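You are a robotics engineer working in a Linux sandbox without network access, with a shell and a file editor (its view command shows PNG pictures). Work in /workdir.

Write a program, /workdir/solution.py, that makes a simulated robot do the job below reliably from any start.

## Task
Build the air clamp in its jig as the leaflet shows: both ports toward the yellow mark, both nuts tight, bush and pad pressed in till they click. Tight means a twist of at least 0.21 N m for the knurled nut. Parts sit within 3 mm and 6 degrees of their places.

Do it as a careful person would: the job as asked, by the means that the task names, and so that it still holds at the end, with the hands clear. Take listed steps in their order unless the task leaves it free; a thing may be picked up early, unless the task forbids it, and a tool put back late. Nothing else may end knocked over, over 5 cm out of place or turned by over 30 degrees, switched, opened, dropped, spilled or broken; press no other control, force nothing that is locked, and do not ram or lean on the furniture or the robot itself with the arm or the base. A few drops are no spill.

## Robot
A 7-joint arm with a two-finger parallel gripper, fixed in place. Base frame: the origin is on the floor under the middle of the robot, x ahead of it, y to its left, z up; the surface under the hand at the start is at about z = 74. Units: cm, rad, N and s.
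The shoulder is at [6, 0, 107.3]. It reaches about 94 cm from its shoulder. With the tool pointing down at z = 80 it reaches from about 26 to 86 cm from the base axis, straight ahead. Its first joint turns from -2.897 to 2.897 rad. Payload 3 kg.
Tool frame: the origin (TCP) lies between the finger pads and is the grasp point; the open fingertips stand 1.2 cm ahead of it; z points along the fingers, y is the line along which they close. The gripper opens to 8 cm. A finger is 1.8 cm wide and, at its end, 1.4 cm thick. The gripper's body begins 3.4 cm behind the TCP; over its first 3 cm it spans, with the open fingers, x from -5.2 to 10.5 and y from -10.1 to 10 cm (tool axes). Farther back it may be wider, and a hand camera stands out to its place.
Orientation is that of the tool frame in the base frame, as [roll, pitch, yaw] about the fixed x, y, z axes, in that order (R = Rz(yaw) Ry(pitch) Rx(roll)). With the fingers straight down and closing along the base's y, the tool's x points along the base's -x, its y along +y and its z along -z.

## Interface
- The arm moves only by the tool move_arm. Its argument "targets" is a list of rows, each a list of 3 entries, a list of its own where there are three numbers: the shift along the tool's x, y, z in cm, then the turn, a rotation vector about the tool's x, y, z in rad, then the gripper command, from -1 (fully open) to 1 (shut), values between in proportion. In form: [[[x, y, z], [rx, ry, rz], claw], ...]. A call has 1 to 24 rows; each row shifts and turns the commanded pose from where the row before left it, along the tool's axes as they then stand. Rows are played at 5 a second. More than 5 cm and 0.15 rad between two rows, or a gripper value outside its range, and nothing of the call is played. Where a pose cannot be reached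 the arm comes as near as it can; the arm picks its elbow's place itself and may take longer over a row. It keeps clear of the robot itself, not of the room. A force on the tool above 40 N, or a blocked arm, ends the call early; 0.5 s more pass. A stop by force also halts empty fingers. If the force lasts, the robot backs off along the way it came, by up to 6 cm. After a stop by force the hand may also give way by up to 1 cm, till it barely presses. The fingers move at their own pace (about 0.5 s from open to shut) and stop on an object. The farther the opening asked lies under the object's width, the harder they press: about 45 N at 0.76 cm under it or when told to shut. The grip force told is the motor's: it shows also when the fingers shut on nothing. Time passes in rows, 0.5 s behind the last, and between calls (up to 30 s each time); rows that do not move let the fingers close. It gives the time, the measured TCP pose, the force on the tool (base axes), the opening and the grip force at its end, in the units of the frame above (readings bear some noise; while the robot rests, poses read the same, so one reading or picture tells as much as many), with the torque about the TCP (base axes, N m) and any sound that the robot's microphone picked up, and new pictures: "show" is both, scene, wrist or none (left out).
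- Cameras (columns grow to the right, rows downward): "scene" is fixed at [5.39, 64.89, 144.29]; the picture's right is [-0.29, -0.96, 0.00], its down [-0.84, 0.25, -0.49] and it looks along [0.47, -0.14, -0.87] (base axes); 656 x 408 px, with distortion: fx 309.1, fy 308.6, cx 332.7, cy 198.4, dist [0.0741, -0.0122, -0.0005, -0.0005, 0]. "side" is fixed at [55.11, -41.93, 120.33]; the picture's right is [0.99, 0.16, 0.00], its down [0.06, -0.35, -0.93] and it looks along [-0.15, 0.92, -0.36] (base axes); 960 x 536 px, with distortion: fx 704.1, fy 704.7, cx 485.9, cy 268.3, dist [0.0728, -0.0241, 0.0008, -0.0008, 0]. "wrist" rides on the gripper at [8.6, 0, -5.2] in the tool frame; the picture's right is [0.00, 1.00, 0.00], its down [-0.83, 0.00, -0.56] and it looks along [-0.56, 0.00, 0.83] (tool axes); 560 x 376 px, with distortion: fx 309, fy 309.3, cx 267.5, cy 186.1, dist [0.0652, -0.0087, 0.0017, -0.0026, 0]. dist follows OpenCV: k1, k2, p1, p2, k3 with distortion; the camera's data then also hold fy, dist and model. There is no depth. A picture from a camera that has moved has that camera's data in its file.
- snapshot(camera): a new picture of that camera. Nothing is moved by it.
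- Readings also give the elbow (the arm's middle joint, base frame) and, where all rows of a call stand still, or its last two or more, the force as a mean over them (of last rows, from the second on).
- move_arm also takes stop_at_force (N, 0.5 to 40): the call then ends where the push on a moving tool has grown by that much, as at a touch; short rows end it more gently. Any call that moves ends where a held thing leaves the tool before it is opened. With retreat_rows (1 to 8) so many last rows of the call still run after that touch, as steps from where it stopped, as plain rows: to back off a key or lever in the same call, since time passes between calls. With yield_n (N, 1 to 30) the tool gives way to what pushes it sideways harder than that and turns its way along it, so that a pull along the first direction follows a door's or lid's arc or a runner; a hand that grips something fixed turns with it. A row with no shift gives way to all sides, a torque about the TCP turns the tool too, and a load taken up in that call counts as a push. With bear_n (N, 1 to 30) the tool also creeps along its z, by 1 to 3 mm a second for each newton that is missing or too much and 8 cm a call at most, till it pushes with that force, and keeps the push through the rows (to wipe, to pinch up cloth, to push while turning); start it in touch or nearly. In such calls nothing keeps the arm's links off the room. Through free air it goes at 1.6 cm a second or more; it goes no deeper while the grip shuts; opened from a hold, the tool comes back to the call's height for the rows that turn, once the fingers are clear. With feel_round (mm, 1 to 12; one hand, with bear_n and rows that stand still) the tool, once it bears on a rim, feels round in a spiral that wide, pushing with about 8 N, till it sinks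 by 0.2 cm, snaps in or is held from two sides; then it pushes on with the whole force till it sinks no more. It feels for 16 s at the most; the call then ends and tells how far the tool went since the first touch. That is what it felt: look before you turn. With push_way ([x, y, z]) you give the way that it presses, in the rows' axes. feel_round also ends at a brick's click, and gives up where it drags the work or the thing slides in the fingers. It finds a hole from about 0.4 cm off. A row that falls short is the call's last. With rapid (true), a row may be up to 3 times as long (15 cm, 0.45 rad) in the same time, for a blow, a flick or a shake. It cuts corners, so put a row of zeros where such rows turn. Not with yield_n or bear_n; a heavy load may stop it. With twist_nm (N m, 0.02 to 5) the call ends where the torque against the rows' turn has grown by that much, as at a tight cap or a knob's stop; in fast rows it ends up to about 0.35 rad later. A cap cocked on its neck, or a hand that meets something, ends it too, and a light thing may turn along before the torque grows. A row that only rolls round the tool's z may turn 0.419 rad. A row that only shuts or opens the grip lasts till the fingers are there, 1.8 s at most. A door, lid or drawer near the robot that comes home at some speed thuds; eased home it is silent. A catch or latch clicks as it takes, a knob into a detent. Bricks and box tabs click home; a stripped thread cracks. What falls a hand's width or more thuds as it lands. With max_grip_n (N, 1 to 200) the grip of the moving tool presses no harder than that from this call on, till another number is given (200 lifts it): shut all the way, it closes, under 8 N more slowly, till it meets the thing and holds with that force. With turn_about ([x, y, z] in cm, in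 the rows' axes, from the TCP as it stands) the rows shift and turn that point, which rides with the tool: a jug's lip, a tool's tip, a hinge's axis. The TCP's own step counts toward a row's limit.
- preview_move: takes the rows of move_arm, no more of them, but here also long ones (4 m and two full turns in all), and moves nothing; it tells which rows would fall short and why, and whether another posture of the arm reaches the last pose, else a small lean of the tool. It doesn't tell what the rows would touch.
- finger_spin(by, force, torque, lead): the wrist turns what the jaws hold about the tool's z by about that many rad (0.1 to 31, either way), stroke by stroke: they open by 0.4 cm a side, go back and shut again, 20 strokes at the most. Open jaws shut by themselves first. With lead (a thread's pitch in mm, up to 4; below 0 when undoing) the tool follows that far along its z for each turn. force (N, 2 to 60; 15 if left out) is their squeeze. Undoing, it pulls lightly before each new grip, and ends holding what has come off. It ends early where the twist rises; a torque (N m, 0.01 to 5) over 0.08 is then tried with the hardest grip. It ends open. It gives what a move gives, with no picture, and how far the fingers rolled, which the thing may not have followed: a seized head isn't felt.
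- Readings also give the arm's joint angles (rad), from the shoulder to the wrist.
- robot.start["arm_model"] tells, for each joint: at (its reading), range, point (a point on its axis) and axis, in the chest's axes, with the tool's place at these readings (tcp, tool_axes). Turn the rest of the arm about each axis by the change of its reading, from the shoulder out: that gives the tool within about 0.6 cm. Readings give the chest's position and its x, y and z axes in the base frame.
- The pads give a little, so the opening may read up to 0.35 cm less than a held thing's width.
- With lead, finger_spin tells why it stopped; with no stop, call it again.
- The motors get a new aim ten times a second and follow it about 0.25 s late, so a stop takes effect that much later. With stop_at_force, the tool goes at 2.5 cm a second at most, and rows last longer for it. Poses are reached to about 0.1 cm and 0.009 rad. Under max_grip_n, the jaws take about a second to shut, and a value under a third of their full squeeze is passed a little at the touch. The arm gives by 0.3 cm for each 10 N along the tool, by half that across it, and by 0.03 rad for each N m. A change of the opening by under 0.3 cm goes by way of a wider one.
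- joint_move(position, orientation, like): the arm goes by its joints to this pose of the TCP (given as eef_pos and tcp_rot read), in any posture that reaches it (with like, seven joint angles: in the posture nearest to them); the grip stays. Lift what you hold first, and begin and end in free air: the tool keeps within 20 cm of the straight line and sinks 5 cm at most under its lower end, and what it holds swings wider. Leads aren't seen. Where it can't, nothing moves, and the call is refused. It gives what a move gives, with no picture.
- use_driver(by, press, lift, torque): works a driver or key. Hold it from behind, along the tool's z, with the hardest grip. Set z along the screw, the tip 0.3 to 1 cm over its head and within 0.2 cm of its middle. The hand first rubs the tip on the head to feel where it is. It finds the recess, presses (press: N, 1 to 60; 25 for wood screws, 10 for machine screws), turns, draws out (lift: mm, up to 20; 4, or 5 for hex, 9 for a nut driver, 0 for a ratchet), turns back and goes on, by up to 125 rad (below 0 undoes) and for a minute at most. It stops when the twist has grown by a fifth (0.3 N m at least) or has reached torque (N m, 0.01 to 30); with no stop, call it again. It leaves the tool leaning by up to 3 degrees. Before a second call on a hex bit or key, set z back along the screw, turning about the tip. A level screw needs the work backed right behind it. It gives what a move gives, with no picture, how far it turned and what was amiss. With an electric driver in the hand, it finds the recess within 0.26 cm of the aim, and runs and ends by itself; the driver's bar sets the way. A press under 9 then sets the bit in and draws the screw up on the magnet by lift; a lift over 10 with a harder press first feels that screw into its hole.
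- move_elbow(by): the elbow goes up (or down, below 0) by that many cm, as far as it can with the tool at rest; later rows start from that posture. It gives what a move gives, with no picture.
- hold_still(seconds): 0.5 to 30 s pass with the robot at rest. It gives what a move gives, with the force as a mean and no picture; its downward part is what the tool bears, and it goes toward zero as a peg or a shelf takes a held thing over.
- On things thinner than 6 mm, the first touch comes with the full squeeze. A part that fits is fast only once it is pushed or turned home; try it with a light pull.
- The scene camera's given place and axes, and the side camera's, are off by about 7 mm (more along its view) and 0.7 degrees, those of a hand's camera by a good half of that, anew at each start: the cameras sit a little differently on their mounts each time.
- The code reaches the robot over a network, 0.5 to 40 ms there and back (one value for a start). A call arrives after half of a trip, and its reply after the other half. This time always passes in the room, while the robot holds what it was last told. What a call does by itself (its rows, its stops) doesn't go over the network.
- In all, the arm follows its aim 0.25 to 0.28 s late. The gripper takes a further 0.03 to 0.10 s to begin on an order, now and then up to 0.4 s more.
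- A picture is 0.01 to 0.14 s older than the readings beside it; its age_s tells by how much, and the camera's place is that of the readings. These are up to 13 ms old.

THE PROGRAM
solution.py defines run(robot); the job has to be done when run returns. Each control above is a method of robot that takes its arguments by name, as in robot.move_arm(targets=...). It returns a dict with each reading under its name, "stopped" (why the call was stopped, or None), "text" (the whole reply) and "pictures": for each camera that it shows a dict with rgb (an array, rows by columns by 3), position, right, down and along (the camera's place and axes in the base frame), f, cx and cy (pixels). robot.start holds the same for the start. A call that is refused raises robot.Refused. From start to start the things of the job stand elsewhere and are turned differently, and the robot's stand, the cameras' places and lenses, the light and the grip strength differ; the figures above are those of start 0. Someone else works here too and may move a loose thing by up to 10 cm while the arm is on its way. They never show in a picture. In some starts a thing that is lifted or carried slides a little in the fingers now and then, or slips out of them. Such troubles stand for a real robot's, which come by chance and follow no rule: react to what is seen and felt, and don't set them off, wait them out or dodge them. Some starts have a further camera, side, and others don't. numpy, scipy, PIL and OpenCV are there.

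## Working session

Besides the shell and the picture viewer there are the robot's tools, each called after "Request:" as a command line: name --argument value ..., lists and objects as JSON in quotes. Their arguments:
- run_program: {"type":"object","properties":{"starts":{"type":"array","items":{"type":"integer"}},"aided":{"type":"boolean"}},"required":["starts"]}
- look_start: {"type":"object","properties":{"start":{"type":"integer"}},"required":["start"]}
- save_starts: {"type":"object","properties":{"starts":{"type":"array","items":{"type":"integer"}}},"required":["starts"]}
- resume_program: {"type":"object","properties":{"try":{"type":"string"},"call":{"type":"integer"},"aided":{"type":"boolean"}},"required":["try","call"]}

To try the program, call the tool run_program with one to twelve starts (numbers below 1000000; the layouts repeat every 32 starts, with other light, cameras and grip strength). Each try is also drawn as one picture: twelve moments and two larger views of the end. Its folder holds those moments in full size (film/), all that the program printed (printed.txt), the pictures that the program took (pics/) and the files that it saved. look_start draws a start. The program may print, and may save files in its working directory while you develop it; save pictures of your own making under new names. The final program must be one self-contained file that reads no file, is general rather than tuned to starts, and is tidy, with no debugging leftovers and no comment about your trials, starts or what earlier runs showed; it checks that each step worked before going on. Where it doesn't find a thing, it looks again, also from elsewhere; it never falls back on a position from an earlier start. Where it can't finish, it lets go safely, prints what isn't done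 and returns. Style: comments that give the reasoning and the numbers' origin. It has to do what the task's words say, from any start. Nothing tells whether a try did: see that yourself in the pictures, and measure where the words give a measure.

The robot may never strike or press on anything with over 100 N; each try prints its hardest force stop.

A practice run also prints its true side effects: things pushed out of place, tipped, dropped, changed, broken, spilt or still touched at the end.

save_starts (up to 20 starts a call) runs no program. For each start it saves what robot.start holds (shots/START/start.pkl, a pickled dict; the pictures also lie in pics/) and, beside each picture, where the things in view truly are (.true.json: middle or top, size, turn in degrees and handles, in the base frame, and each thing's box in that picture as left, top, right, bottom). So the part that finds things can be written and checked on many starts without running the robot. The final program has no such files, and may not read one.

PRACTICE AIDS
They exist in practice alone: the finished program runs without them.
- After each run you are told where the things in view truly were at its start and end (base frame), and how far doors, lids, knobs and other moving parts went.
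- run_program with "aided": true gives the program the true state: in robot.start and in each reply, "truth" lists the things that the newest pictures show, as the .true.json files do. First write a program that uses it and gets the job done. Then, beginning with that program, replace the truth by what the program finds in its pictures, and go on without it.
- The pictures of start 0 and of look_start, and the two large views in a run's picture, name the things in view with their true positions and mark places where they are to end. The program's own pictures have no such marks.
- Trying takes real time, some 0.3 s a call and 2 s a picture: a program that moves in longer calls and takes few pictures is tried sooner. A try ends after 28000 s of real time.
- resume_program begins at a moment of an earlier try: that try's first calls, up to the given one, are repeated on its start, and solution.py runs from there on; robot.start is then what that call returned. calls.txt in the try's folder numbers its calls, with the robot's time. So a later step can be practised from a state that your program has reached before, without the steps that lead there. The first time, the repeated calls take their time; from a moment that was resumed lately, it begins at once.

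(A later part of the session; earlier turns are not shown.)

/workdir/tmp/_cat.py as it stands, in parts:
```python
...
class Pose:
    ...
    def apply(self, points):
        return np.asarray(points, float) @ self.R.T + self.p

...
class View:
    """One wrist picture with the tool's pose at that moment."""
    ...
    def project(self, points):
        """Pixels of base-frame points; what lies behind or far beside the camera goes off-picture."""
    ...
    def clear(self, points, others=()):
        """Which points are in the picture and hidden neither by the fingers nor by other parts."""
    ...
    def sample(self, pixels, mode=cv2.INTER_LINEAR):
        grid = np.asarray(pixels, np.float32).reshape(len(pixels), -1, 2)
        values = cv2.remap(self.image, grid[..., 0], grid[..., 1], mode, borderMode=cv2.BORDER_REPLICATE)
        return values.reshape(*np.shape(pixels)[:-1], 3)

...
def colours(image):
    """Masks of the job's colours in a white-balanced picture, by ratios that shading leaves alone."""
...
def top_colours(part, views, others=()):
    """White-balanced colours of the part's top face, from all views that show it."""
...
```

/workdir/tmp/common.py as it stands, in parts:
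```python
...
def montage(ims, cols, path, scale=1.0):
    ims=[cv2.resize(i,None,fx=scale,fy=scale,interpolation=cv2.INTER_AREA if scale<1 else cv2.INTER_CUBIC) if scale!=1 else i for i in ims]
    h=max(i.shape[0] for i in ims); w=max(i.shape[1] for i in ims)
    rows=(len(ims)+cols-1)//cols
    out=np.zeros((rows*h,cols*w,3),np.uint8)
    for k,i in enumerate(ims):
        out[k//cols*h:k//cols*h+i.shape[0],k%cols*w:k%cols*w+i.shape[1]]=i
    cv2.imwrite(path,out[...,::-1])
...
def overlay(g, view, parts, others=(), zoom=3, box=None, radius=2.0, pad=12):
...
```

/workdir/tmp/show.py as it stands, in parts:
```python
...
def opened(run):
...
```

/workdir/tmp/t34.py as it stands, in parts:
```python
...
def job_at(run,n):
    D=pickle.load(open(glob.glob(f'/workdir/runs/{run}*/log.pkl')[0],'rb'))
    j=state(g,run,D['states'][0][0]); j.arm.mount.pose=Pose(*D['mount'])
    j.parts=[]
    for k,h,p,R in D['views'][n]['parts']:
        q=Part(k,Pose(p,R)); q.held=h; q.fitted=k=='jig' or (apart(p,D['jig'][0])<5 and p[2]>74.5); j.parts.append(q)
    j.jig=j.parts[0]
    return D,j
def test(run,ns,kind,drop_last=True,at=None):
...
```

```bash
cd /workdir; sed -n '/> attempt first ring/,/> attempt barrel/p' runs/038_start105/log.txt | grep -v "move_arm 3 " | cut -c1-200 | head -70
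```

```text
> attempt first ring @42
> make_room ring 0.25 
< make_room  
> pick ring 
   #43 t161 move_arm 6  -> 4.45 0.02 101.61  F[0. 0. 0.]  op 1.38  aim[-0.03  0.02  0.1 ]
   #44 t167 move_arm 24  -> -25.64 -4.16 101.54  F[-1. -0.  1.]  op 3.94  aim[ 0.03 -0.09  0.17]
   #45 t168 move_arm 5  -> -29.52 -5.87 101.58  F[-0. -0. -0.]  op 3.94  aim[ 0.07 -0.    0.13]
   #46 t172 move_arm 15 {'show': 'wrist'} -> -29.42 -5.96 82.43  F[-1. -0.  0.]  op 3.94  aim[-0.03  0.09  0.15]
      fit v24/1 ring (-29.49 -5.62 74.00 | yaw 45.5 tilt 0.0 0.0) d[-0.05 -0.03  0.  ] sup 0.95/1.00 
   #47 t176 move_arm 20 {'stop_at_force': 6.0, 'show': 'wrist'} -> -29.44 -5.77 75.56  F[ 1. -0.  0.]  op 3.94  aim[-0.02 -0.15  0.02]
      fit v25/2 ring (-29.49 -5.60 74.00 | yaw 45.9 tilt 0.0 0.0) d[0.02 0.01 0.  ] sup 0.89/1.00 
   #50 t181 move_arm 7 {'show': 'wrist'} -> -29.43 -5.89 78.44  F[-1. -1.  1.]  op 2.83  aim[-0.04 -0.13  0.16]
      fit v26/1 ring (-29.42 -5.62 76.89 | yaw 45.8 tilt -0.7 1.4) d[0.   0.07 0.  ] sup 0.92/0.82 hand [-0.99  0.03  1.22]
      fit v26/1 ring (-29.43 -5.61 76.89 | yaw 45.8 tilt -0.1 0.0) d[0.01 0.06 0.01] sup 0.95/0.81 hand [-0.98  0.02  1.23]
< pick held (-29.43 -5.61 76.89 | yaw 45.8 tilt -0.1 0.0) 
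> line_up 81.18 rear block 
   #51 t183 move_arm 7  -> -29.40 -6.00 92.53  F[-0. -1.  0.]  op 2.83  aim[-0.07 -0.01  0.21]
   #52 t186 move_arm 11  -> -0.07 -0.20 92.71  F[0. 0. 1.]  op 2.83  aim[ 0.06 -0.1   0.03]
   elbow [24.76, 10.82, 131.86] -> [24.41, 10.72, 132.0] [0.382, 0.475, 0.396, 1.929, -2.402, 0.115, -0.908] -> [0.382, 0.475, 0.396, 1.929, -2.4, 0.117, -0.909]
   #53 t187 move_elbow 0 {'by': 20.0} -> -0.10 -0.20 92.72  F[ 1. -0. -0.] h-1.57 Mz-0.03 op 2.83 out of reach, approached as far as the arm can: row 1 aim[ 0.08 -0.1   0.02]
   #54 t189 move_arm 10 {'show': 'wrist'} -> -0.02 -0.13 82.72  F[-0.  1. -0.]  op 2.83  aim[ 0.01 -0.17  0.02]
      fit v27/1 ring (0.01 0.11 80.94 | yaw 40.5 tilt 0.1 1.3) d[-0.2   0.    0.11] sup 0.95/0.82 hand [-1.19  0.03  1.35]
      fit v27/1 ring (0.00 0.17 81.17 | yaw 40.5 tilt 0.0 -0.1) d[ 0.01 -0.01  0.01] sup 0.87/0.81 hand [-0.97  0.02  1.25]
      fit v27/1 rear block (0.06 -0.03 74.98 | yaw 0.2 tilt 0.0 0.0) d[ 0.02 -0.04  0.  ] sup 0.90/0.40 
< line_up held (0.00 0.17 81.17 | yaw 40.5 tilt 0.0 -0.1) 
> line_up 78.48 rear block 
   #55 t192 move_arm 12 {'stop_at_force': 6.0, 'show': 'wrist'} -> 0.06 -0.29 79.99  F[0. 2. 0.]  op 2.83  aim[-0.03 -0.04  0.05]
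      fit v28/1 ring (0.08 -0.06 78.19 | yaw 40.1 tilt -0.8 1.7) d[-0.23 -0.01  0.11] sup 0.98/0.70 hand [-1.21  0.01  1.36]
      fit v28/1 ring (0.06 0.02 78.44 | yaw 40.1 tilt 0.1 -0.1) d[ 0.01 -0.02  0.01] sup 0.92/0.81 hand [-0.97 -0.01  1.25]
      fit v28/2 rear block (0.09 -0.03 74.98 | yaw 0.1 tilt 0.0 0.0) d[ 0.02 -0.02  0.  ] sup 0.89/0.45 
< line_up held (0.03 0.02 78.42 | yaw 40.1 tilt 0.1 -0.1) 
> lower 77.18 6.00 
   #61 t200 move_arm 10 {'stop_at_force': 6.0} -> 0.02 -0.30 79.39  F[-0. -1. -0.]  op 2.83 stopped in row 6: the force on the tool changed by as much as was asked; the commanded pose now lies on the 
< lower held (0.02 0.01 77.84 | yaw 40.1 tilt 0.1 -0.1) True
   #62 t202 move_arm 5 {'stop_at_force': 15.0} -> 0.03 -0.34 80.39  F[-0. -0. -0.]  op 2.83  aim[-0.01 -0.02 -0.05]
> line_up 78.48 rear block 
   #63 t203 move_arm 5 {'stop_at_force': 6.0, 'show': 'wrist'} -> 0.00 -0.25 80.08  F[1. 0. 0.]  op 2.83  aim[ 0.08 -0.09 -0.04]
      fit v29/1 ring (0.01 0.00 78.36 | yaw 40.2 tilt -1.3 0.4) d[-0.17  0.    0.06] sup 0.92/0.82 hand [-1.14 -0.    1.32]
      fit v29/1 ring (0.02 0.04 78.53 | yaw 40.1 tilt 0.1 -0.1) d[-0.01  0.02 -0.01] sup 0.95/0.81 hand [-0.98  0.01  1.24]
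      fit v29/3 rear block (0.07 -0.04 74.98 | yaw 0.1 tilt 0.0 0.0) d[-0.02  0.    0.  ] sup 0.86/0.44 
< line_up held (0.12 -0.05 78.55 | yaw 40.1 tilt 0.1 -0.1) 
> lower 77.18 7.00 
   #66 t207 move_arm 10 {'stop_at_force': 7.0} -> 0.10 -0.33 79.40  F[0. 0. 2.]  op 2.83 stopped in row 6: the force on the tool changed by as much as was asked; the commanded pose now lies on the row
< lower held (0.12 -0.04 77.85 | yaw 40.1 tilt 0.1 -0.1) True
   #67 t209 move_arm 5 {'stop_at_force': 15.0} -> 0.10 -0.42 80.25  F[ 0.  0. -0.]  op 2.83  aim[ 0.06 -0.04  0.09]
> line_up 78.48 rear block 
   #68 t211 move_arm 6 {'stop_at_force': 6.0, 'show': 'wrist'} -> 0.04 -0.32 80.00  F[-1.  1.  1.]  op 2.83  aim[ 0.06 -0.04  0.04]
      fit v30/1 ring (0.05 -0.09 78.21 | yaw 40.1 tilt -0.9 1.4) d[-0.21 -0.    0.11] sup 0.93/0.78 hand [-1.19  0.    1.35]
      fit v30/1 ring (0.04 -0.02 78.45 | yaw 40.1 tilt 0.1 -0.1) d[ 0.01 -0.01  0.01] sup 0.93/0.81 hand [-0.97 -0.    1.25]
      fit v30/4 rear block (0.07 -0.05 74.98 | yaw 0.1 tilt 0.0 0.0) d[-0.01 -0.    0.  ] sup 0.82/0.45 
< line_up held (0.15 -0.10 78.47 | yaw 40.1 tilt 0.1 -0.1) 
> lower 77.18 8.00 
   #74 t218 move_arm 10 {'stop_at_force': 8.0} -> 0.08 -0.34 79.39  F[0. 1. 1.]  op 2.83 stopped in row 6: the force on the tool changed by as much as was asked; the commanded pose now lies on the row
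< lower held (0.09 -0.03 77.84 | yaw 40.0 tilt 0.0 -0.2) True
   #75 t220 move_arm 5 {'stop_at_force': 15.0} -> 0.19 -0.44 80.24  F[ 0. -1.  0.]  op 2.83  aim[ 0.02 -0.05  0.1 ]
> line_up 78.48 rear block 
   #76 t222 move_arm 6 {'stop_at_force': 6.0, 'show': 'wrist'} -> -0.02 -0.21 80.02  F[0. 0. 0.]  op 2.83  aim[ 0.07 -0.07  0.02]
      fit v31/1 ring (-0.01 0.03 78.34 | yaw 40.1 tilt -1.3 0.3) d[-0.14  0.    0.04] sup 0.87/0.82 hand [-1.11  0.    1.29]
      fit v31/1 ring (-0.03 0.04 78.47 | yaw 40.1 tilt 0.1 -0.1) d[-0.04 -0.02 -0.04] sup 0.84/0.81 hand [-1.01 -0.02  1.21]
      fit v31/5 rear block (0.07 -0.04 74.98 | yaw 0.0 tilt 0.0 0.0) d[ 0. -0.  0.] sup 0.91/0.42 
< line_up held (0.04 0.00 78.49 | yaw 40.1 tilt 0.1 -0.1) 
> lower 77.18 9.00 
   #78 t225 move_arm 10 {'stop_at_force': 9.0} -> 0.14 -0.27 79.83  F[-2. -0.  3.]  op 2.83 stopped in row 5: the force on the tool changed by as much as was asked; the commanded pose now lies on the 
< lower held (0.12 -0.02 78.28 | yaw 40.1 tilt 0.1 -0.1) True
   #79 t226 move_arm 4 {'stop_at_force': 15.0} -> 0.07 -0.22 80.20  F[0. 0. 0.]  op 2.83  aim[ 0.05 -0.07  0.14]
> line_up 78.48 rear block 
   #80 t228 move_arm 6 {'stop_at_force': 6.0, 'show': 'wrist'} -> -0.02 -0.27 79.96  F[-0. -0. -0.]  op 2.83  aim[ 0.06 -0.09  0.08]
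      fit v32/1 ring (0.01 -0.04 78.22 | yaw 40.1 tilt -0.9 1.6) d[-0.15  0.04  0.11] sup 0.98/0.80 hand [-1.16  0.02  1.31]
      fit v32/1 ring (-0.01 0.02 78.41 | yaw 40.1 tilt 0.1 -0.1) d[0.03 0.03 0.03] sup 0.98/0.81 hand [-0.98  0.01  1.24]
      fit v32/6 rear block (0.08 -0.05 74.98 | yaw 0.0 tilt 0.0 0.0) d[ 0.   -0.01  0.  ] sup 0.83/0.44 
```

```bash
cd /workdir; sed -n '480,860p' runs/038_start110/log.txt | grep -v "move_arm\|fit v\|make_room\|elbow" | cut -c1-200 | head -100; sed -n '483,491p' runs/038_start110/log.txt | cut -c1-260
```

```text
> attempt first nut @203
> pick nut 
!! pick the nut slipped out
> recover 
> empty_hand 
> search 
      find [] -> []
      find ['nut'] -> []
> examine nut 
< examine ('nut', '(-0.28 -6.22 74.72 | yaw 88.6 tilt 1.1 47.6)', 'tilt 0.98 az 0.76') v90
> stand_up nut 
> dislodge nut 
> search 
   #237 t666 joint_move 0  -> 0.68 -10.75 109.03  F[-0.  0.  0.] h1.53 Mz0.03 op 0.03  aim[ 0.16  3.58 -0.02]
      find [] -> []
      find ['nut'] -> []
> examine nut 
< examine ('nut', '(-0.40 -6.23 74.72 | yaw 88.8 tilt 1.0 47.6)', 'tilt 0.98 az 0.76') v96
> stand_up nut 
> dislodge nut 
> search 
   #262 t771 joint_move 0  -> 1.28 -10.80 109.02  F[ 2.  0. -0.] h1.52 Mz-0.01 op 0.02  aim[ 0.22  2.72 -0.01]
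      find [] -> []
      find ['nut'] -> []
> examine nut 
< examine ('nut', '(0.59 -6.25 74.72 | yaw 89.4 tilt 0.5 47.6)', 'tilt 0.98 az 0.78') v102
> stand_up nut 
> dislodge nut 
> search 
      find [] -> []
      find ['nut'] -> []
> examine nut 
< examine ('nut', '(-0.49 -6.41 74.72 | yaw 79.7 tilt 8.5 46.8)', 'tilt 0.98 az 0.61') v108
> stand_up nut 
> dislodge nut 
> search 
      find [] -> []
      find ['nut'] -> []
> examine nut 
< examine ('nut', '(0.63 -6.23 74.72 | yaw 88.7 tilt 1.1 47.6)', 'tilt 0.98 az 0.76') v114
> stand_up nut 
> dislodge nut 
> search 
      find [] -> []
      find ['nut'] -> []
> examine nut 
< examine ('nut', '(-0.27 -4.17 76.13 | yaw 94.1 tilt 0.3 -46.1)', 'tilt 2.21 az -2.35') v120
> stand_up nut 
> dislodge nut 
> search 
   #354 t1184 joint_move 0  -> -0.62 -10.78 109.01  F[-0.  0.  0.] h1.56 Mz0.01 op 0.01  aim[ 0.15  1.99 -0.  ]
      find [] -> []
      find ['nut'] -> []
> examine nut 
< examine ('nut', '(-0.23 -3.96 74.72 | yaw -80.6 tilt 7.8 -46.9)', 'tilt 0.98 az -2.19') v126
> stand_up nut 
> dislodge nut 
> search 
   #378 t1285 joint_move 0  -> -0.23 -10.80 108.95  F[-0.  0.  1.] h1.55 Mz0.02 op 0.02  aim[-0.08  2.21  0.06]
      find [] -> []
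      find ['nut'] -> []
> examine nut 
< examine ('nut', '(0.38 -6.26 74.72 | yaw 88.8 tilt 1.0 47.6)', 'tilt 0.98 az 0.76') v132
> stand_up nut 
> dislodge nut 
> search 
      find [] -> []
      find ['nut'] -> []
> examine nut 
< examine ('nut', '(-0.32 -4.15 76.11 | yaw 96.2 tilt 3.2 -45.3)', 'tilt 2.23 az -2.29') v138
> stand_up nut 
> dislodge nut 
> search 
   #424 t1484 joint_move 0  -> -0.56 -10.76 109.02  F[-1.  0. -0.] h1.56 Mz0.01 op 0.00  aim[ 0.08  2.02 -0.01]
      find [] -> []
      find ['nut'] -> []
> examine nut 
< examine None v144
> examine nut 
< examine ('nut', '(11.52 -10.48 75.44 | yaw 46.9 tilt 39.1 41.9)', 'tilt 1.57 az 0.03') v147
> stand_up nut 
> pick nut 
< pick held (11.40 -10.46 78.45 | yaw 64.6 tilt 38.6 42.3) 
> set_down 
> lower 73.79 4.00 
   #205 t538 move_arm 5  -> 11.04 -10.98 93.28  F[0. 1. 1.]  op 3.99  aim[0.   0.2  0.08]
   #206 t540 move_arm 10 {'show': 'wrist'} -> 11.18 -10.90 83.26  F[-0.  0. -0.]  op 3.99  aim[-0.15  0.12  0.05]
      fit v82/1 nut (11.03 -10.77 74.01 | yaw 42.3 tilt 0.0 0.0) d[0.   0.02 0.  ] sup 0.87/1.00 
   #207 t545 move_arm 20 {'stop_at_force': 6.0, 'show': 'wrist'} -> 11.04 -10.78 76.45  F[ 0.  1. -1.]  op 3.99  aim[-0.01  0.01 -0.14]
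      fit v83/2 nut (11.00 -10.76 74.01 | yaw 42.3 tilt 0.0 0.0) d[-0.01  0.03  0.  ] sup 0.94/1.00 
   #208 t546 move_arm 3  -> 11.04 -10.74 76.34  F[-1. -1.  0.]  op 3.99  aim[-0.04 -0.01 -0.13]
   #209 t547 move_arm 3  -> 11.01 -10.73 76.33  F[-1. -0. -0.]  op 2.91  aim[-0.01 -0.03 -0.12]
   #210 t549 move_arm 7 {'show': 'wrist'} -> 10.99 -10.72 79.34  F[-1.  1.  0.]  op 0.00  aim[ 0.01 -0.03 -0.13]
!! pick the nut slipped out
```

```bash
cd /workdir/tmp; cat > t70.py <<'E'
from t34 import *
run='038_start110'
ims=[]
for ns in ((88,89,90),(118,119,120),(145,146,147)):
    j,part,views=test(run,ns,'nut')
    for v in views:
        c=v.project(part.middle); r=60; c=np.clip(c,r,(560-r,376-r))
        ims.append(overlay(g,v,[part],j.parts,zoom=140/r,box=tuple(np.r_[c-r,c+r].astype(int))))
D,j=job_at(run,87)
for n in (85,86,87):
    v=View(D['views'][n]['reading'],j.arm.mount); ims.append(cv2.resize(overlay(g,v,[],[],zoom=1,box=(0,0,560,376)),None,fx=0.5,fy=0.5))
montage(ims,6,'o.png')
E
python3 t70.py; sed -n '491,522p' ../runs/038_start110/log.txt | cut -c1-150
```

```text
038_start110 (88, 89, 90) places [[46.1, 38.5, 74.0], [45.3, 39.2, 75.0]] -> middle [45.78 38.39 75.22] tilt 0.98 floor 74.01 sup 0.65/0.72 options 0 best [] 18.5s
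038_start110 (118, 119, 120) places [[46.1, 38.5, 74.0], [44.9, 39.7, 75.0]] -> middle [46.19 38.79 75.6 ] tilt 2.21 floor 73.92 sup 0.71/0.73 options 0 best [] 18.4s
038_start110 (145, 146, 147) places [[51.6, 26.6, 74.0]] -> middle [51.48 26.55 75.44] tilt 1.57 floor 74.01 sup 0.76/1.00 options 5 best [(np.float64(0.31), (18, -0.88)), (np.float64(0.31), (18, -0.6))] landing tilt 0.21 hold [0.   0.   0.55] 9.5s
!! pick the nut slipped out
> recover 
> empty_hand 
   #211 t550 move_arm 3  -> 10.98 -10.73 79.33  F[0. 0. 0.]  op 0.00 stopped in row 1: the held thing left the tool; the commanded pose is now the mea
> search 
   #212 t552 move_arm 10  -> 10.93 -10.80 104.08  F[ 0. -0. -0.]  op 0.00  aim[ 0.05  0.08 -0.07]
   #213 t556 move_arm 14 {'show': 'wrist'} -> 19.93 -20.35 104.07  F[0. 1. 0.]  op 0.00  aim[-0.1  -0.08 -0.06]
   #214 t558 move_arm 7 {'show': 'wrist'} -> 8.08 -22.36 104.13  F[ 0. -1. -0.]  op 0.00  aim[ 0.05 -0.01 -0.12]
   #215 t560 move_arm 7 {'show': 'wrist'} -> -1.54 -15.39 103.97  F[-0. -0.  0.]  op 0.00  aim[0.2  0.15 0.04]
      find [] -> []
      find ['nut'] -> []
> examine nut 
   #216 t562 move_arm 2  -> -1.54 -15.39 103.97  F[-0.  0.  0.]  op 0.00  aim[0.06 0.04 0.01]
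   #217 t565 move_arm 12  -> -6.42 -9.04 94.01  F[ 1.  1. -0.]  op 8.00  aim[-0.13  0.03 -0.  ]
   #218 t567 move_arm 8 {'show': 'wrist'} -> -6.44 -8.95 86.41  F[1. 0. 0.]  op 8.00  aim[-0.12 -0.07  0.06]
   #219 t568 move_arm 2  -> -6.44 -8.95 86.42  F[-0.  0.  1.]  op 8.00  aim[-0.04 -0.02  0.05]
   #220 t573 move_arm 19  -> 5.89 -10.22 86.48  F[ 0. -1.  0.]  op 8.00  aim[-0.12  0.1  -0.01]
   elbow [26.32, -4.52, 132.54] -> [22.01, 3.25, 135.73] [-0.588, 0.543, 1.084, 2.436, -0.538, 0.377, -0.763] -> [-0.148, 0.3, 0.742, 2.459, 0.208, 0.
   #221 t574 move_elbow 0 {'by': 20.0} -> 5.79 -10.19 86.49  F[ 0. -0.  0.] h2.45 Mz0.00 op 8.00 out of reach, approached as far as the arm can: row 1
   #222 t576 move_arm 4 {'show': 'wrist'} -> 5.84 -10.18 86.49  F[ 0. -1. -0.]  op 8.00  aim[-0.07  0.06 -0.02]
   #223 t578 move_arm 5  -> 5.78 -10.02 95.52  F[-0.  0. -0.]  op 8.00  aim[ 0.03 -0.14  0.09]
   #224 t582 move_arm 20  -> 0.33 -4.55 95.57  F[ 0. -0.  1.]  op 8.00  aim[ 0.   -0.05  0.04]
   #225 t584 move_arm 6 {'show': 'wrist'} -> 0.37 -4.69 91.65  F[-1. -0. -0.]  op 8.00  aim[-0.04  0.09 -0.04]
< examine ('nut', '(-0.28 -6.22 74.72 | yaw 88.6 tilt 1.1 47.6)', 'tilt 0.98 az 0.76') v90
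   #226 t606 move_arm 5  -> 0.25 -4.58 104.06  F[ 0. -0. -0.]  op 8.00  aim[ 0.11 -0.08 -0.05]
> stand_up nut 
> dislodge nut 
> make_room nut 
< make_room  
   #227 t637 move_arm 2  -> 0.25 -4.57 104.01  F[-1.  0.  0.]  op 8.00  aim[ 0.11 -0.09 -0.  ]
   #228 t642 move_arm 24  -> 0.01 -6.03 95.10  F[-0. -0. -0.]  op 0.03  aim[ 0.03 -0.15  0.09]
   #229 t644 move_arm 5  -> 0.01 -6.20 93.90  F[-0. -1. -0.]  op 0.03  aim[-0.02 -0.17  0.11]
```

View /workdir/tmp/o.png

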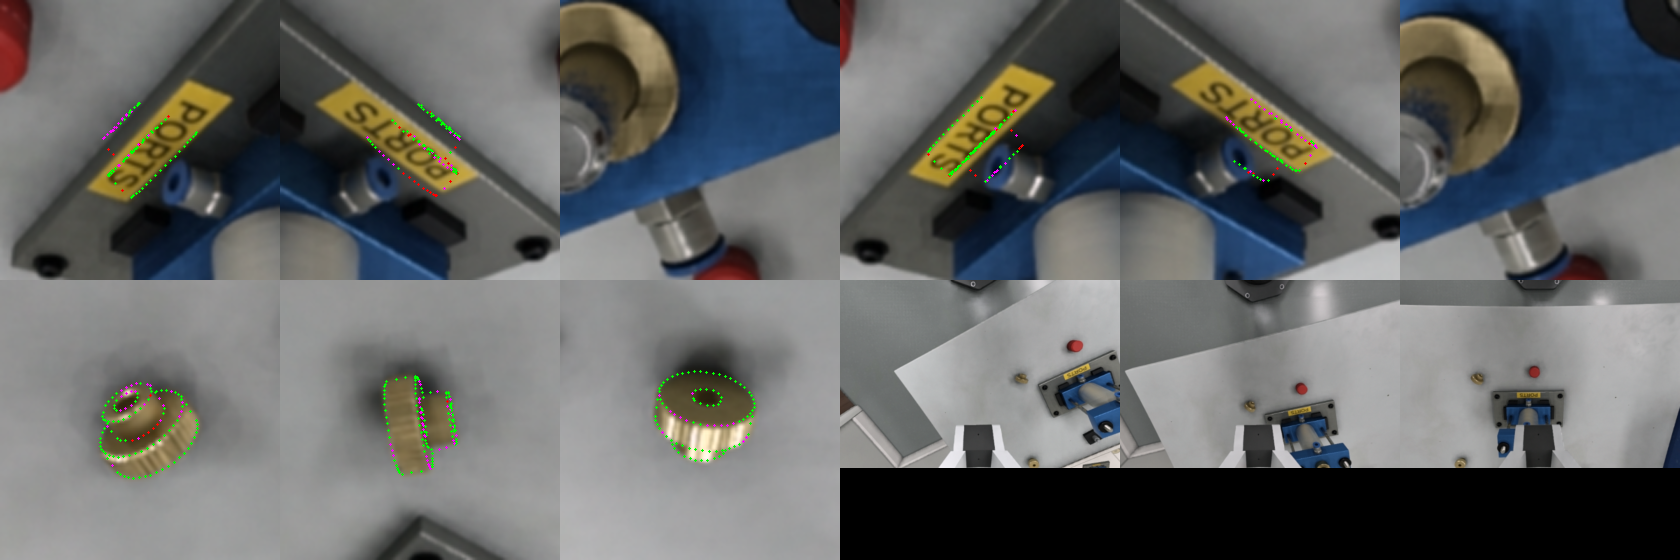

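```bash
cd /workdir/tmp; cat > t71.py <<'E'
from show import *
import os
for run in sorted(glob.glob('/workdir/runs/03[678]*')):
    D,get=opened(os.path.basename(run))
    _,_,others=get(14); others=[o for o in others if not o.held]
    views=[get(n)[0] for n in range(1,13)]
    jig=others[0]
    spots=jig.pose.apply([(x,y,1.0) for x in np.linspace(-2.8,2.8,20) for y in (-5.5,-5.0,-4.4)])
    L=np.vstack([v.sample(v.project(spots[s])) for v in views if (s:=v.clear(spots,others[1:])).any()])+0.02
    B=np.vstack([top_colours(p,views,others) for p in others if p.kind in('nut','bush')])+0.02
    # held nuts: the side too
    H=[]
    for n,e in enumerate(D['views']):
        if any(x[0] in('nut','bush') for x in e['fits']):
            v,f,o=get(n); f=[x for x in f if x.kind in('nut','bush')][0]; H.append(top_colours(f,[v],o))
    H=np.vstack(H)+0.02
    q=lambda X:np.percentile(X[:,1]/X[:,2],(5,25,50,75,95))
    print(os.path.basename(run)[4:],'label',q(L),'brass',q(B),'close',q(H))
E
python3 t71.py
```

```text
Traceback (most recent call last):
  File "/workdir/tmp/t71.py", line 10, in <module>
    B=np.vstack([top_colours(p,views,others) for p in others if p.kind in('nut','bush')])+0.02
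      ~~~~~~~~~^^^^^^^^^^^^^^^^^^^^^^^^^^^^^^^^^^^^^^^^^^^^^^^^^^^^^^^^^^^^^^^^^^^^^^^^^^
ValueError: need at least one array to concatenate
```

```bash
cd /workdir/tmp; sed -i 's/get(14)/get(20)/' t71.py; python3 t71.py 2>&1 | tail -32
```

```text
start86 label [1.79 1.98 2.15 2.36 2.69] brass [1.01 1.27 1.37 1.43 1.45] close [1.24 1.29 1.33 1.37 1.4 ]
start87 label [1.79 1.95 2.12 2.33 2.78] brass [1.19 1.4  1.43 1.46 1.48] close [1.37 1.4  1.42 1.44 1.49]
start88 label [1.74 1.87 2.03 2.24 2.68] brass [1.28 1.36 1.39 1.42 1.46] close [1.3  1.34 1.37 1.39 1.42]
start89 label [1.84 1.95 2.08 2.26 2.69] brass [1.   1.13 1.36 1.41 1.45] close [1.33 1.37 1.4  1.42 1.47]
start90 label [1.77 1.94 2.08 2.31 2.69] brass [1.19 1.32 1.43 1.45 1.51] close [1.35 1.4  1.42 1.44 1.47]
start91 label [1.73 1.87 2.05 2.25 2.72] brass [1.3  1.36 1.4  1.43 1.47] close [1.34 1.37 1.39 1.41 1.43]
start92 label [1.67 1.85 2.08 2.28 2.62] brass [1.02 1.3  1.38 1.45 1.48] close [1.32 1.39 1.4  1.42 1.45]
start93 label [1.76 1.93 2.11 2.36 2.79] brass [1.36 1.41 1.43 1.45 1.47] close [1.19 1.35 1.38 1.41 1.43]
start100 label [1.78 1.94 2.13 2.33 2.72] brass [1.32 1.38 1.4  1.42 1.46] close [1.34 1.37 1.39 1.41 1.44]
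start101 label [1.83 1.97 2.12 2.3  2.77] brass [1.15 1.36 1.41 1.45 1.48] close [1.38 1.41 1.42 1.44 1.47]
start102 label [1.74 1.91 2.11 2.32 2.65] brass [1.29 1.37 1.42 1.44 1.5 ] close [1.29 1.34 1.38 1.41 1.43]
start103 label [1.81 1.95 2.11 2.28 2.63] brass [1.28 1.36 1.4  1.44 1.46] close [1.33 1.38 1.4  1.42 1.44]
start94 label [1.69 1.84 1.99 2.24 2.53] brass [1.06 1.33 1.42 1.46 1.49] close [1.34 1.38 1.4  1.42 1.45]
start95 label [1.83 1.98 2.12 2.29 2.69] brass [1.29 1.4  1.42 1.44 1.46] close [1.31 1.4  1.42 1.45 1.49]
start96 label [1.79 1.97 2.15 2.39 2.89] brass [1.04 1.27 1.39 1.43 1.45] close [1.28 1.36 1.4  1.42 1.45]
start97 label [1.81 1.94 2.06 2.22 2.67] brass [1.28 1.39 1.42 1.45 1.48] close [1.36 1.38 1.41 1.43 1.47]
start98 label [1.76 1.93 2.1  2.31 2.73] brass [0.99 1.33 1.41 1.44 1.47] close [1.32 1.39 1.4  1.42 1.44]
start99 label [1.75 1.93 2.11 2.32 2.86] brass [1.06 1.27 1.38 1.45 1.47] close [1.34 1.37 1.39 1.41 1.44]
start104 label [1.82 2.04 2.2  2.42 3.03] brass [1.13 1.34 1.45 1.48 1.54] close [1.32 1.38 1.4  1.43 1.45]
start105 label [1.66 1.82 1.98 2.18 2.6 ] brass [0.99 1.   1.37 1.4  1.47] close [1.25 1.34 1.38 1.41 1.44]
start106 label [1.66 1.91 2.14 2.35 2.75] brass [0.97 1.29 1.4  1.46 1.49] close [1.35 1.4  1.42 1.44 1.47]
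start107 label [1.73 1.85 2.   2.2  2.67] brass [0.99 1.12 1.26 1.38 1.46] close [1.27 1.33 1.37 1.4  1.42]
start108 label [1.77 1.96 2.1  2.33 2.85] brass [1.25 1.35 1.39 1.43 1.47] close [1.23 1.34 1.38 1.4  1.42]
start109 label [1.73 1.9  2.08 2.31 2.74] brass [1.29 1.4  1.45 1.48 1.51] close [1.29 1.37 1.41 1.43 1.46]
start110 label [1.78 1.98 2.18 2.41 2.81] brass [1.24 1.37 1.42 1.44 1.52] close [1.27 1.36 1.39 1.41 1.44]
start111 label [1.91 2.03 2.17 2.39 3.08] brass [1.34 1.4  1.44 1.47 1.5 ] close [1.34 1.41 1.43 1.45 1.5 ]
start112 label [1.81 2.   2.22 2.38 2.71] brass [1.02 1.25 1.37 1.43 1.48] close [1.29 1.35 1.4  1.42 1.45]
start113 label [1.77 1.95 2.12 2.34 2.7 ] brass [1.02 1.15 1.31 1.44 1.47] close [1.34 1.37 1.39 1.41 1.44]
start114 label [1.81 1.98 2.16 2.32 2.58] brass [1.04 1.32 1.38 1.42 1.45] close [1.37 1.4  1.41 1.43 1.46]
start115 label [1.78 1.97 2.16 2.37 2.88] brass [1.18 1.35 1.45 1.47 1.49] close [1.33 1.41 1.43 1.45 1.49]
```

```bash
cd /workdir/tmp; cat > t72.py <<'E'
from t34 import *
import sys
cases=[('038_start110',(88,89,90),'nut'),('038_start110',(118,119,120),'nut'),('038_start110',(124,125,126),'nut'),('038_start110',(145,146,147),'nut'),
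('031_start73',(132,133,134),'nut'),('031_start76',(124,125,126),'nut'),('031_start76',(131,132,133),'nut'),('034_start83',(167,168,169),'nut'),('034_start84',(73,74,75),'bush'),('034_start84',(80,81,82),'bush')]
for run,ns,kind in cases[int(sys.argv[1])::2]:
    j,part,views=test(run,ns,kind)
    if part:
        X=top_colours(part,views,j.parts)+0.02; print('     g/b',np.percentile(X[:,1]/X[:,2],(5,25,50,75,95)),{k:round(float(m.mean()),2) for k,m in colours(X-0.02).items()})
E
(python3 t72.py 0 > o_old.txt 2>&1 &); python3 t72.py 1 2>&1 | cut -c1-170; sleep 8; cut -c1-170 o_old.txt
```

```text
038_start110 (118, 119, 120) places [[46.1, 38.5, 74.0], [44.9, 39.7, 75.0]] -> middle [46.19 38.79 75.6 ] tilt 2.21 floor 73.92 sup 0.71/0.73 options 0 best [] 21.8s
     g/b [1.94 1.97 2.06 2.14 2.18] {'blue': 0.0, 'red': 0.0, 'orange': 0.0, 'yellow': 1.0, 'black': 0.0}
038_start110 (145, 146, 147) places [[51.6, 26.6, 74.0]] -> middle [51.48 26.55 75.44] tilt 1.57 floor 74.01 sup 0.76/1.00 options 5 best [(np.float64(0.31), (18, -0.88))
     g/b [1.3  1.42 1.48 1.51 1.75] {'blue': 0.0, 'red': 0.0, 'orange': 0.0, 'yellow': 0.97, 'black': 0.08}
031_start76 (124, 125, 126) places [[53.6, 38.1, 74.0], [58.9, 39.8, 87.0]] -> middle [58.8  39.72 88.41] tilt 1.57 floor 86.98 sup 0.67/0.71 options 6 best [(np.float64(
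     g/b [0.99 1.08 1.33 1.39 1.45] {'blue': 0.0, 'red': 0.0, 'orange': 0.0, 'yellow': 0.58, 'black': 0.33}
034_start83 (167, 168, 169) places [[53.2, 38.5, 74.0], [52.4, 39.5, 75.0]] -> middle [53.02 38.7  75.21] tilt 0.98 floor 73.99 sup 0.59/0.63 options 0 best [] 21.8s
     g/b [0.76 1.03 1.52 2.22 2.94] {'blue': 0.17, 'red': 0.0, 'orange': 0.0, 'yellow': 0.58, 'black': 0.08}
034_start84 (80, 81, 82) places [[30.9, 53.0, 74.0]] -> middle [31.15 53.2  75.18] tilt 1.28 floor 73.99 sup 0.89/1.00 options 12 best [(np.float64(0.55), (18, 0.0)), (np
     g/b [1.21 1.35 1.38 1.41 1.46] {'blue': 0.0, 'red': 0.0, 'orange': 0.0, 'yellow': 0.86, 'black': 0.0}
038_start110 (88, 89, 90) places [[46.1, 38.5, 74.0], [45.3, 39.2, 75.0]] -> middle [45.78 38.39 75.22] tilt 0.98 floor 74.01 sup 0.65/0.72 options 0 best [] 21.4s
     g/b [1.1  1.32 1.92 2.04 2.15] {'blue': 0.0, 'red': 0.0, 'orange': 0.0, 'yellow': 0.72, 'black': 0.0}
038_start110 (124, 125, 126) places [[46.1, 38.5, 74.0], [45.5, 39.2, 75.0]] -> middle [46.44 38.82 75.22] tilt 0.98 floor 74.01 sup 0.57/0.74 options 0 best [] 23.4s
     g/b [0.94 1.05 1.47 2.61 3.43] {'blue': 0.05, 'red': 0.0, 'orange': 0.0, 'yellow': 0.5, 'black': 0.14}
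031_start73 (132, 133, 134) places [[33.9, 61.8, 74.0]] -> middle [33.97 61.78 75.44] tilt 1.57 floor 74.01 sup 0.86/1.00 options 8 best [(np.float64(0.55), (18, 0.0)), (
     g/b [1.16 1.3  1.39 1.42 1.66] {'blue': 0.0, 'red': 0.0, 'orange': 0.0, 'yellow': 0.81, 'black': 0.03}
031_start76 (131, 132, 133) places [[34.6, 49.8, 74.0]] -> middle [34.59 49.68 75.21] tilt 0.98 floor 73.99 sup 0.86/1.00 options 12 best [(np.float64(0.55), (18, 0.0)), 
     g/b [1.14 1.17 1.22 1.41 1.42] {'blue': 0.0, 'red': 0.0, 'orange': 0.0, 'yellow': 0.33, 'black': 0.0}
034_start84 (73, 74, 75) places [[31.6, 50.3, 74.0]] -> middle [31.5  50.41 75.14] tilt 3.14 floor 73.99 sup 0.84/1.00 options 135 best [(np.float64(0.55), (35, 0.0)), (n
     g/b [1.06 1.21 1.41 1.5  1.55] {'blue': 0.0, 'red': 0.0, 'orange': 0.0, 'yellow': 0.69, 'black': 0.0}
```

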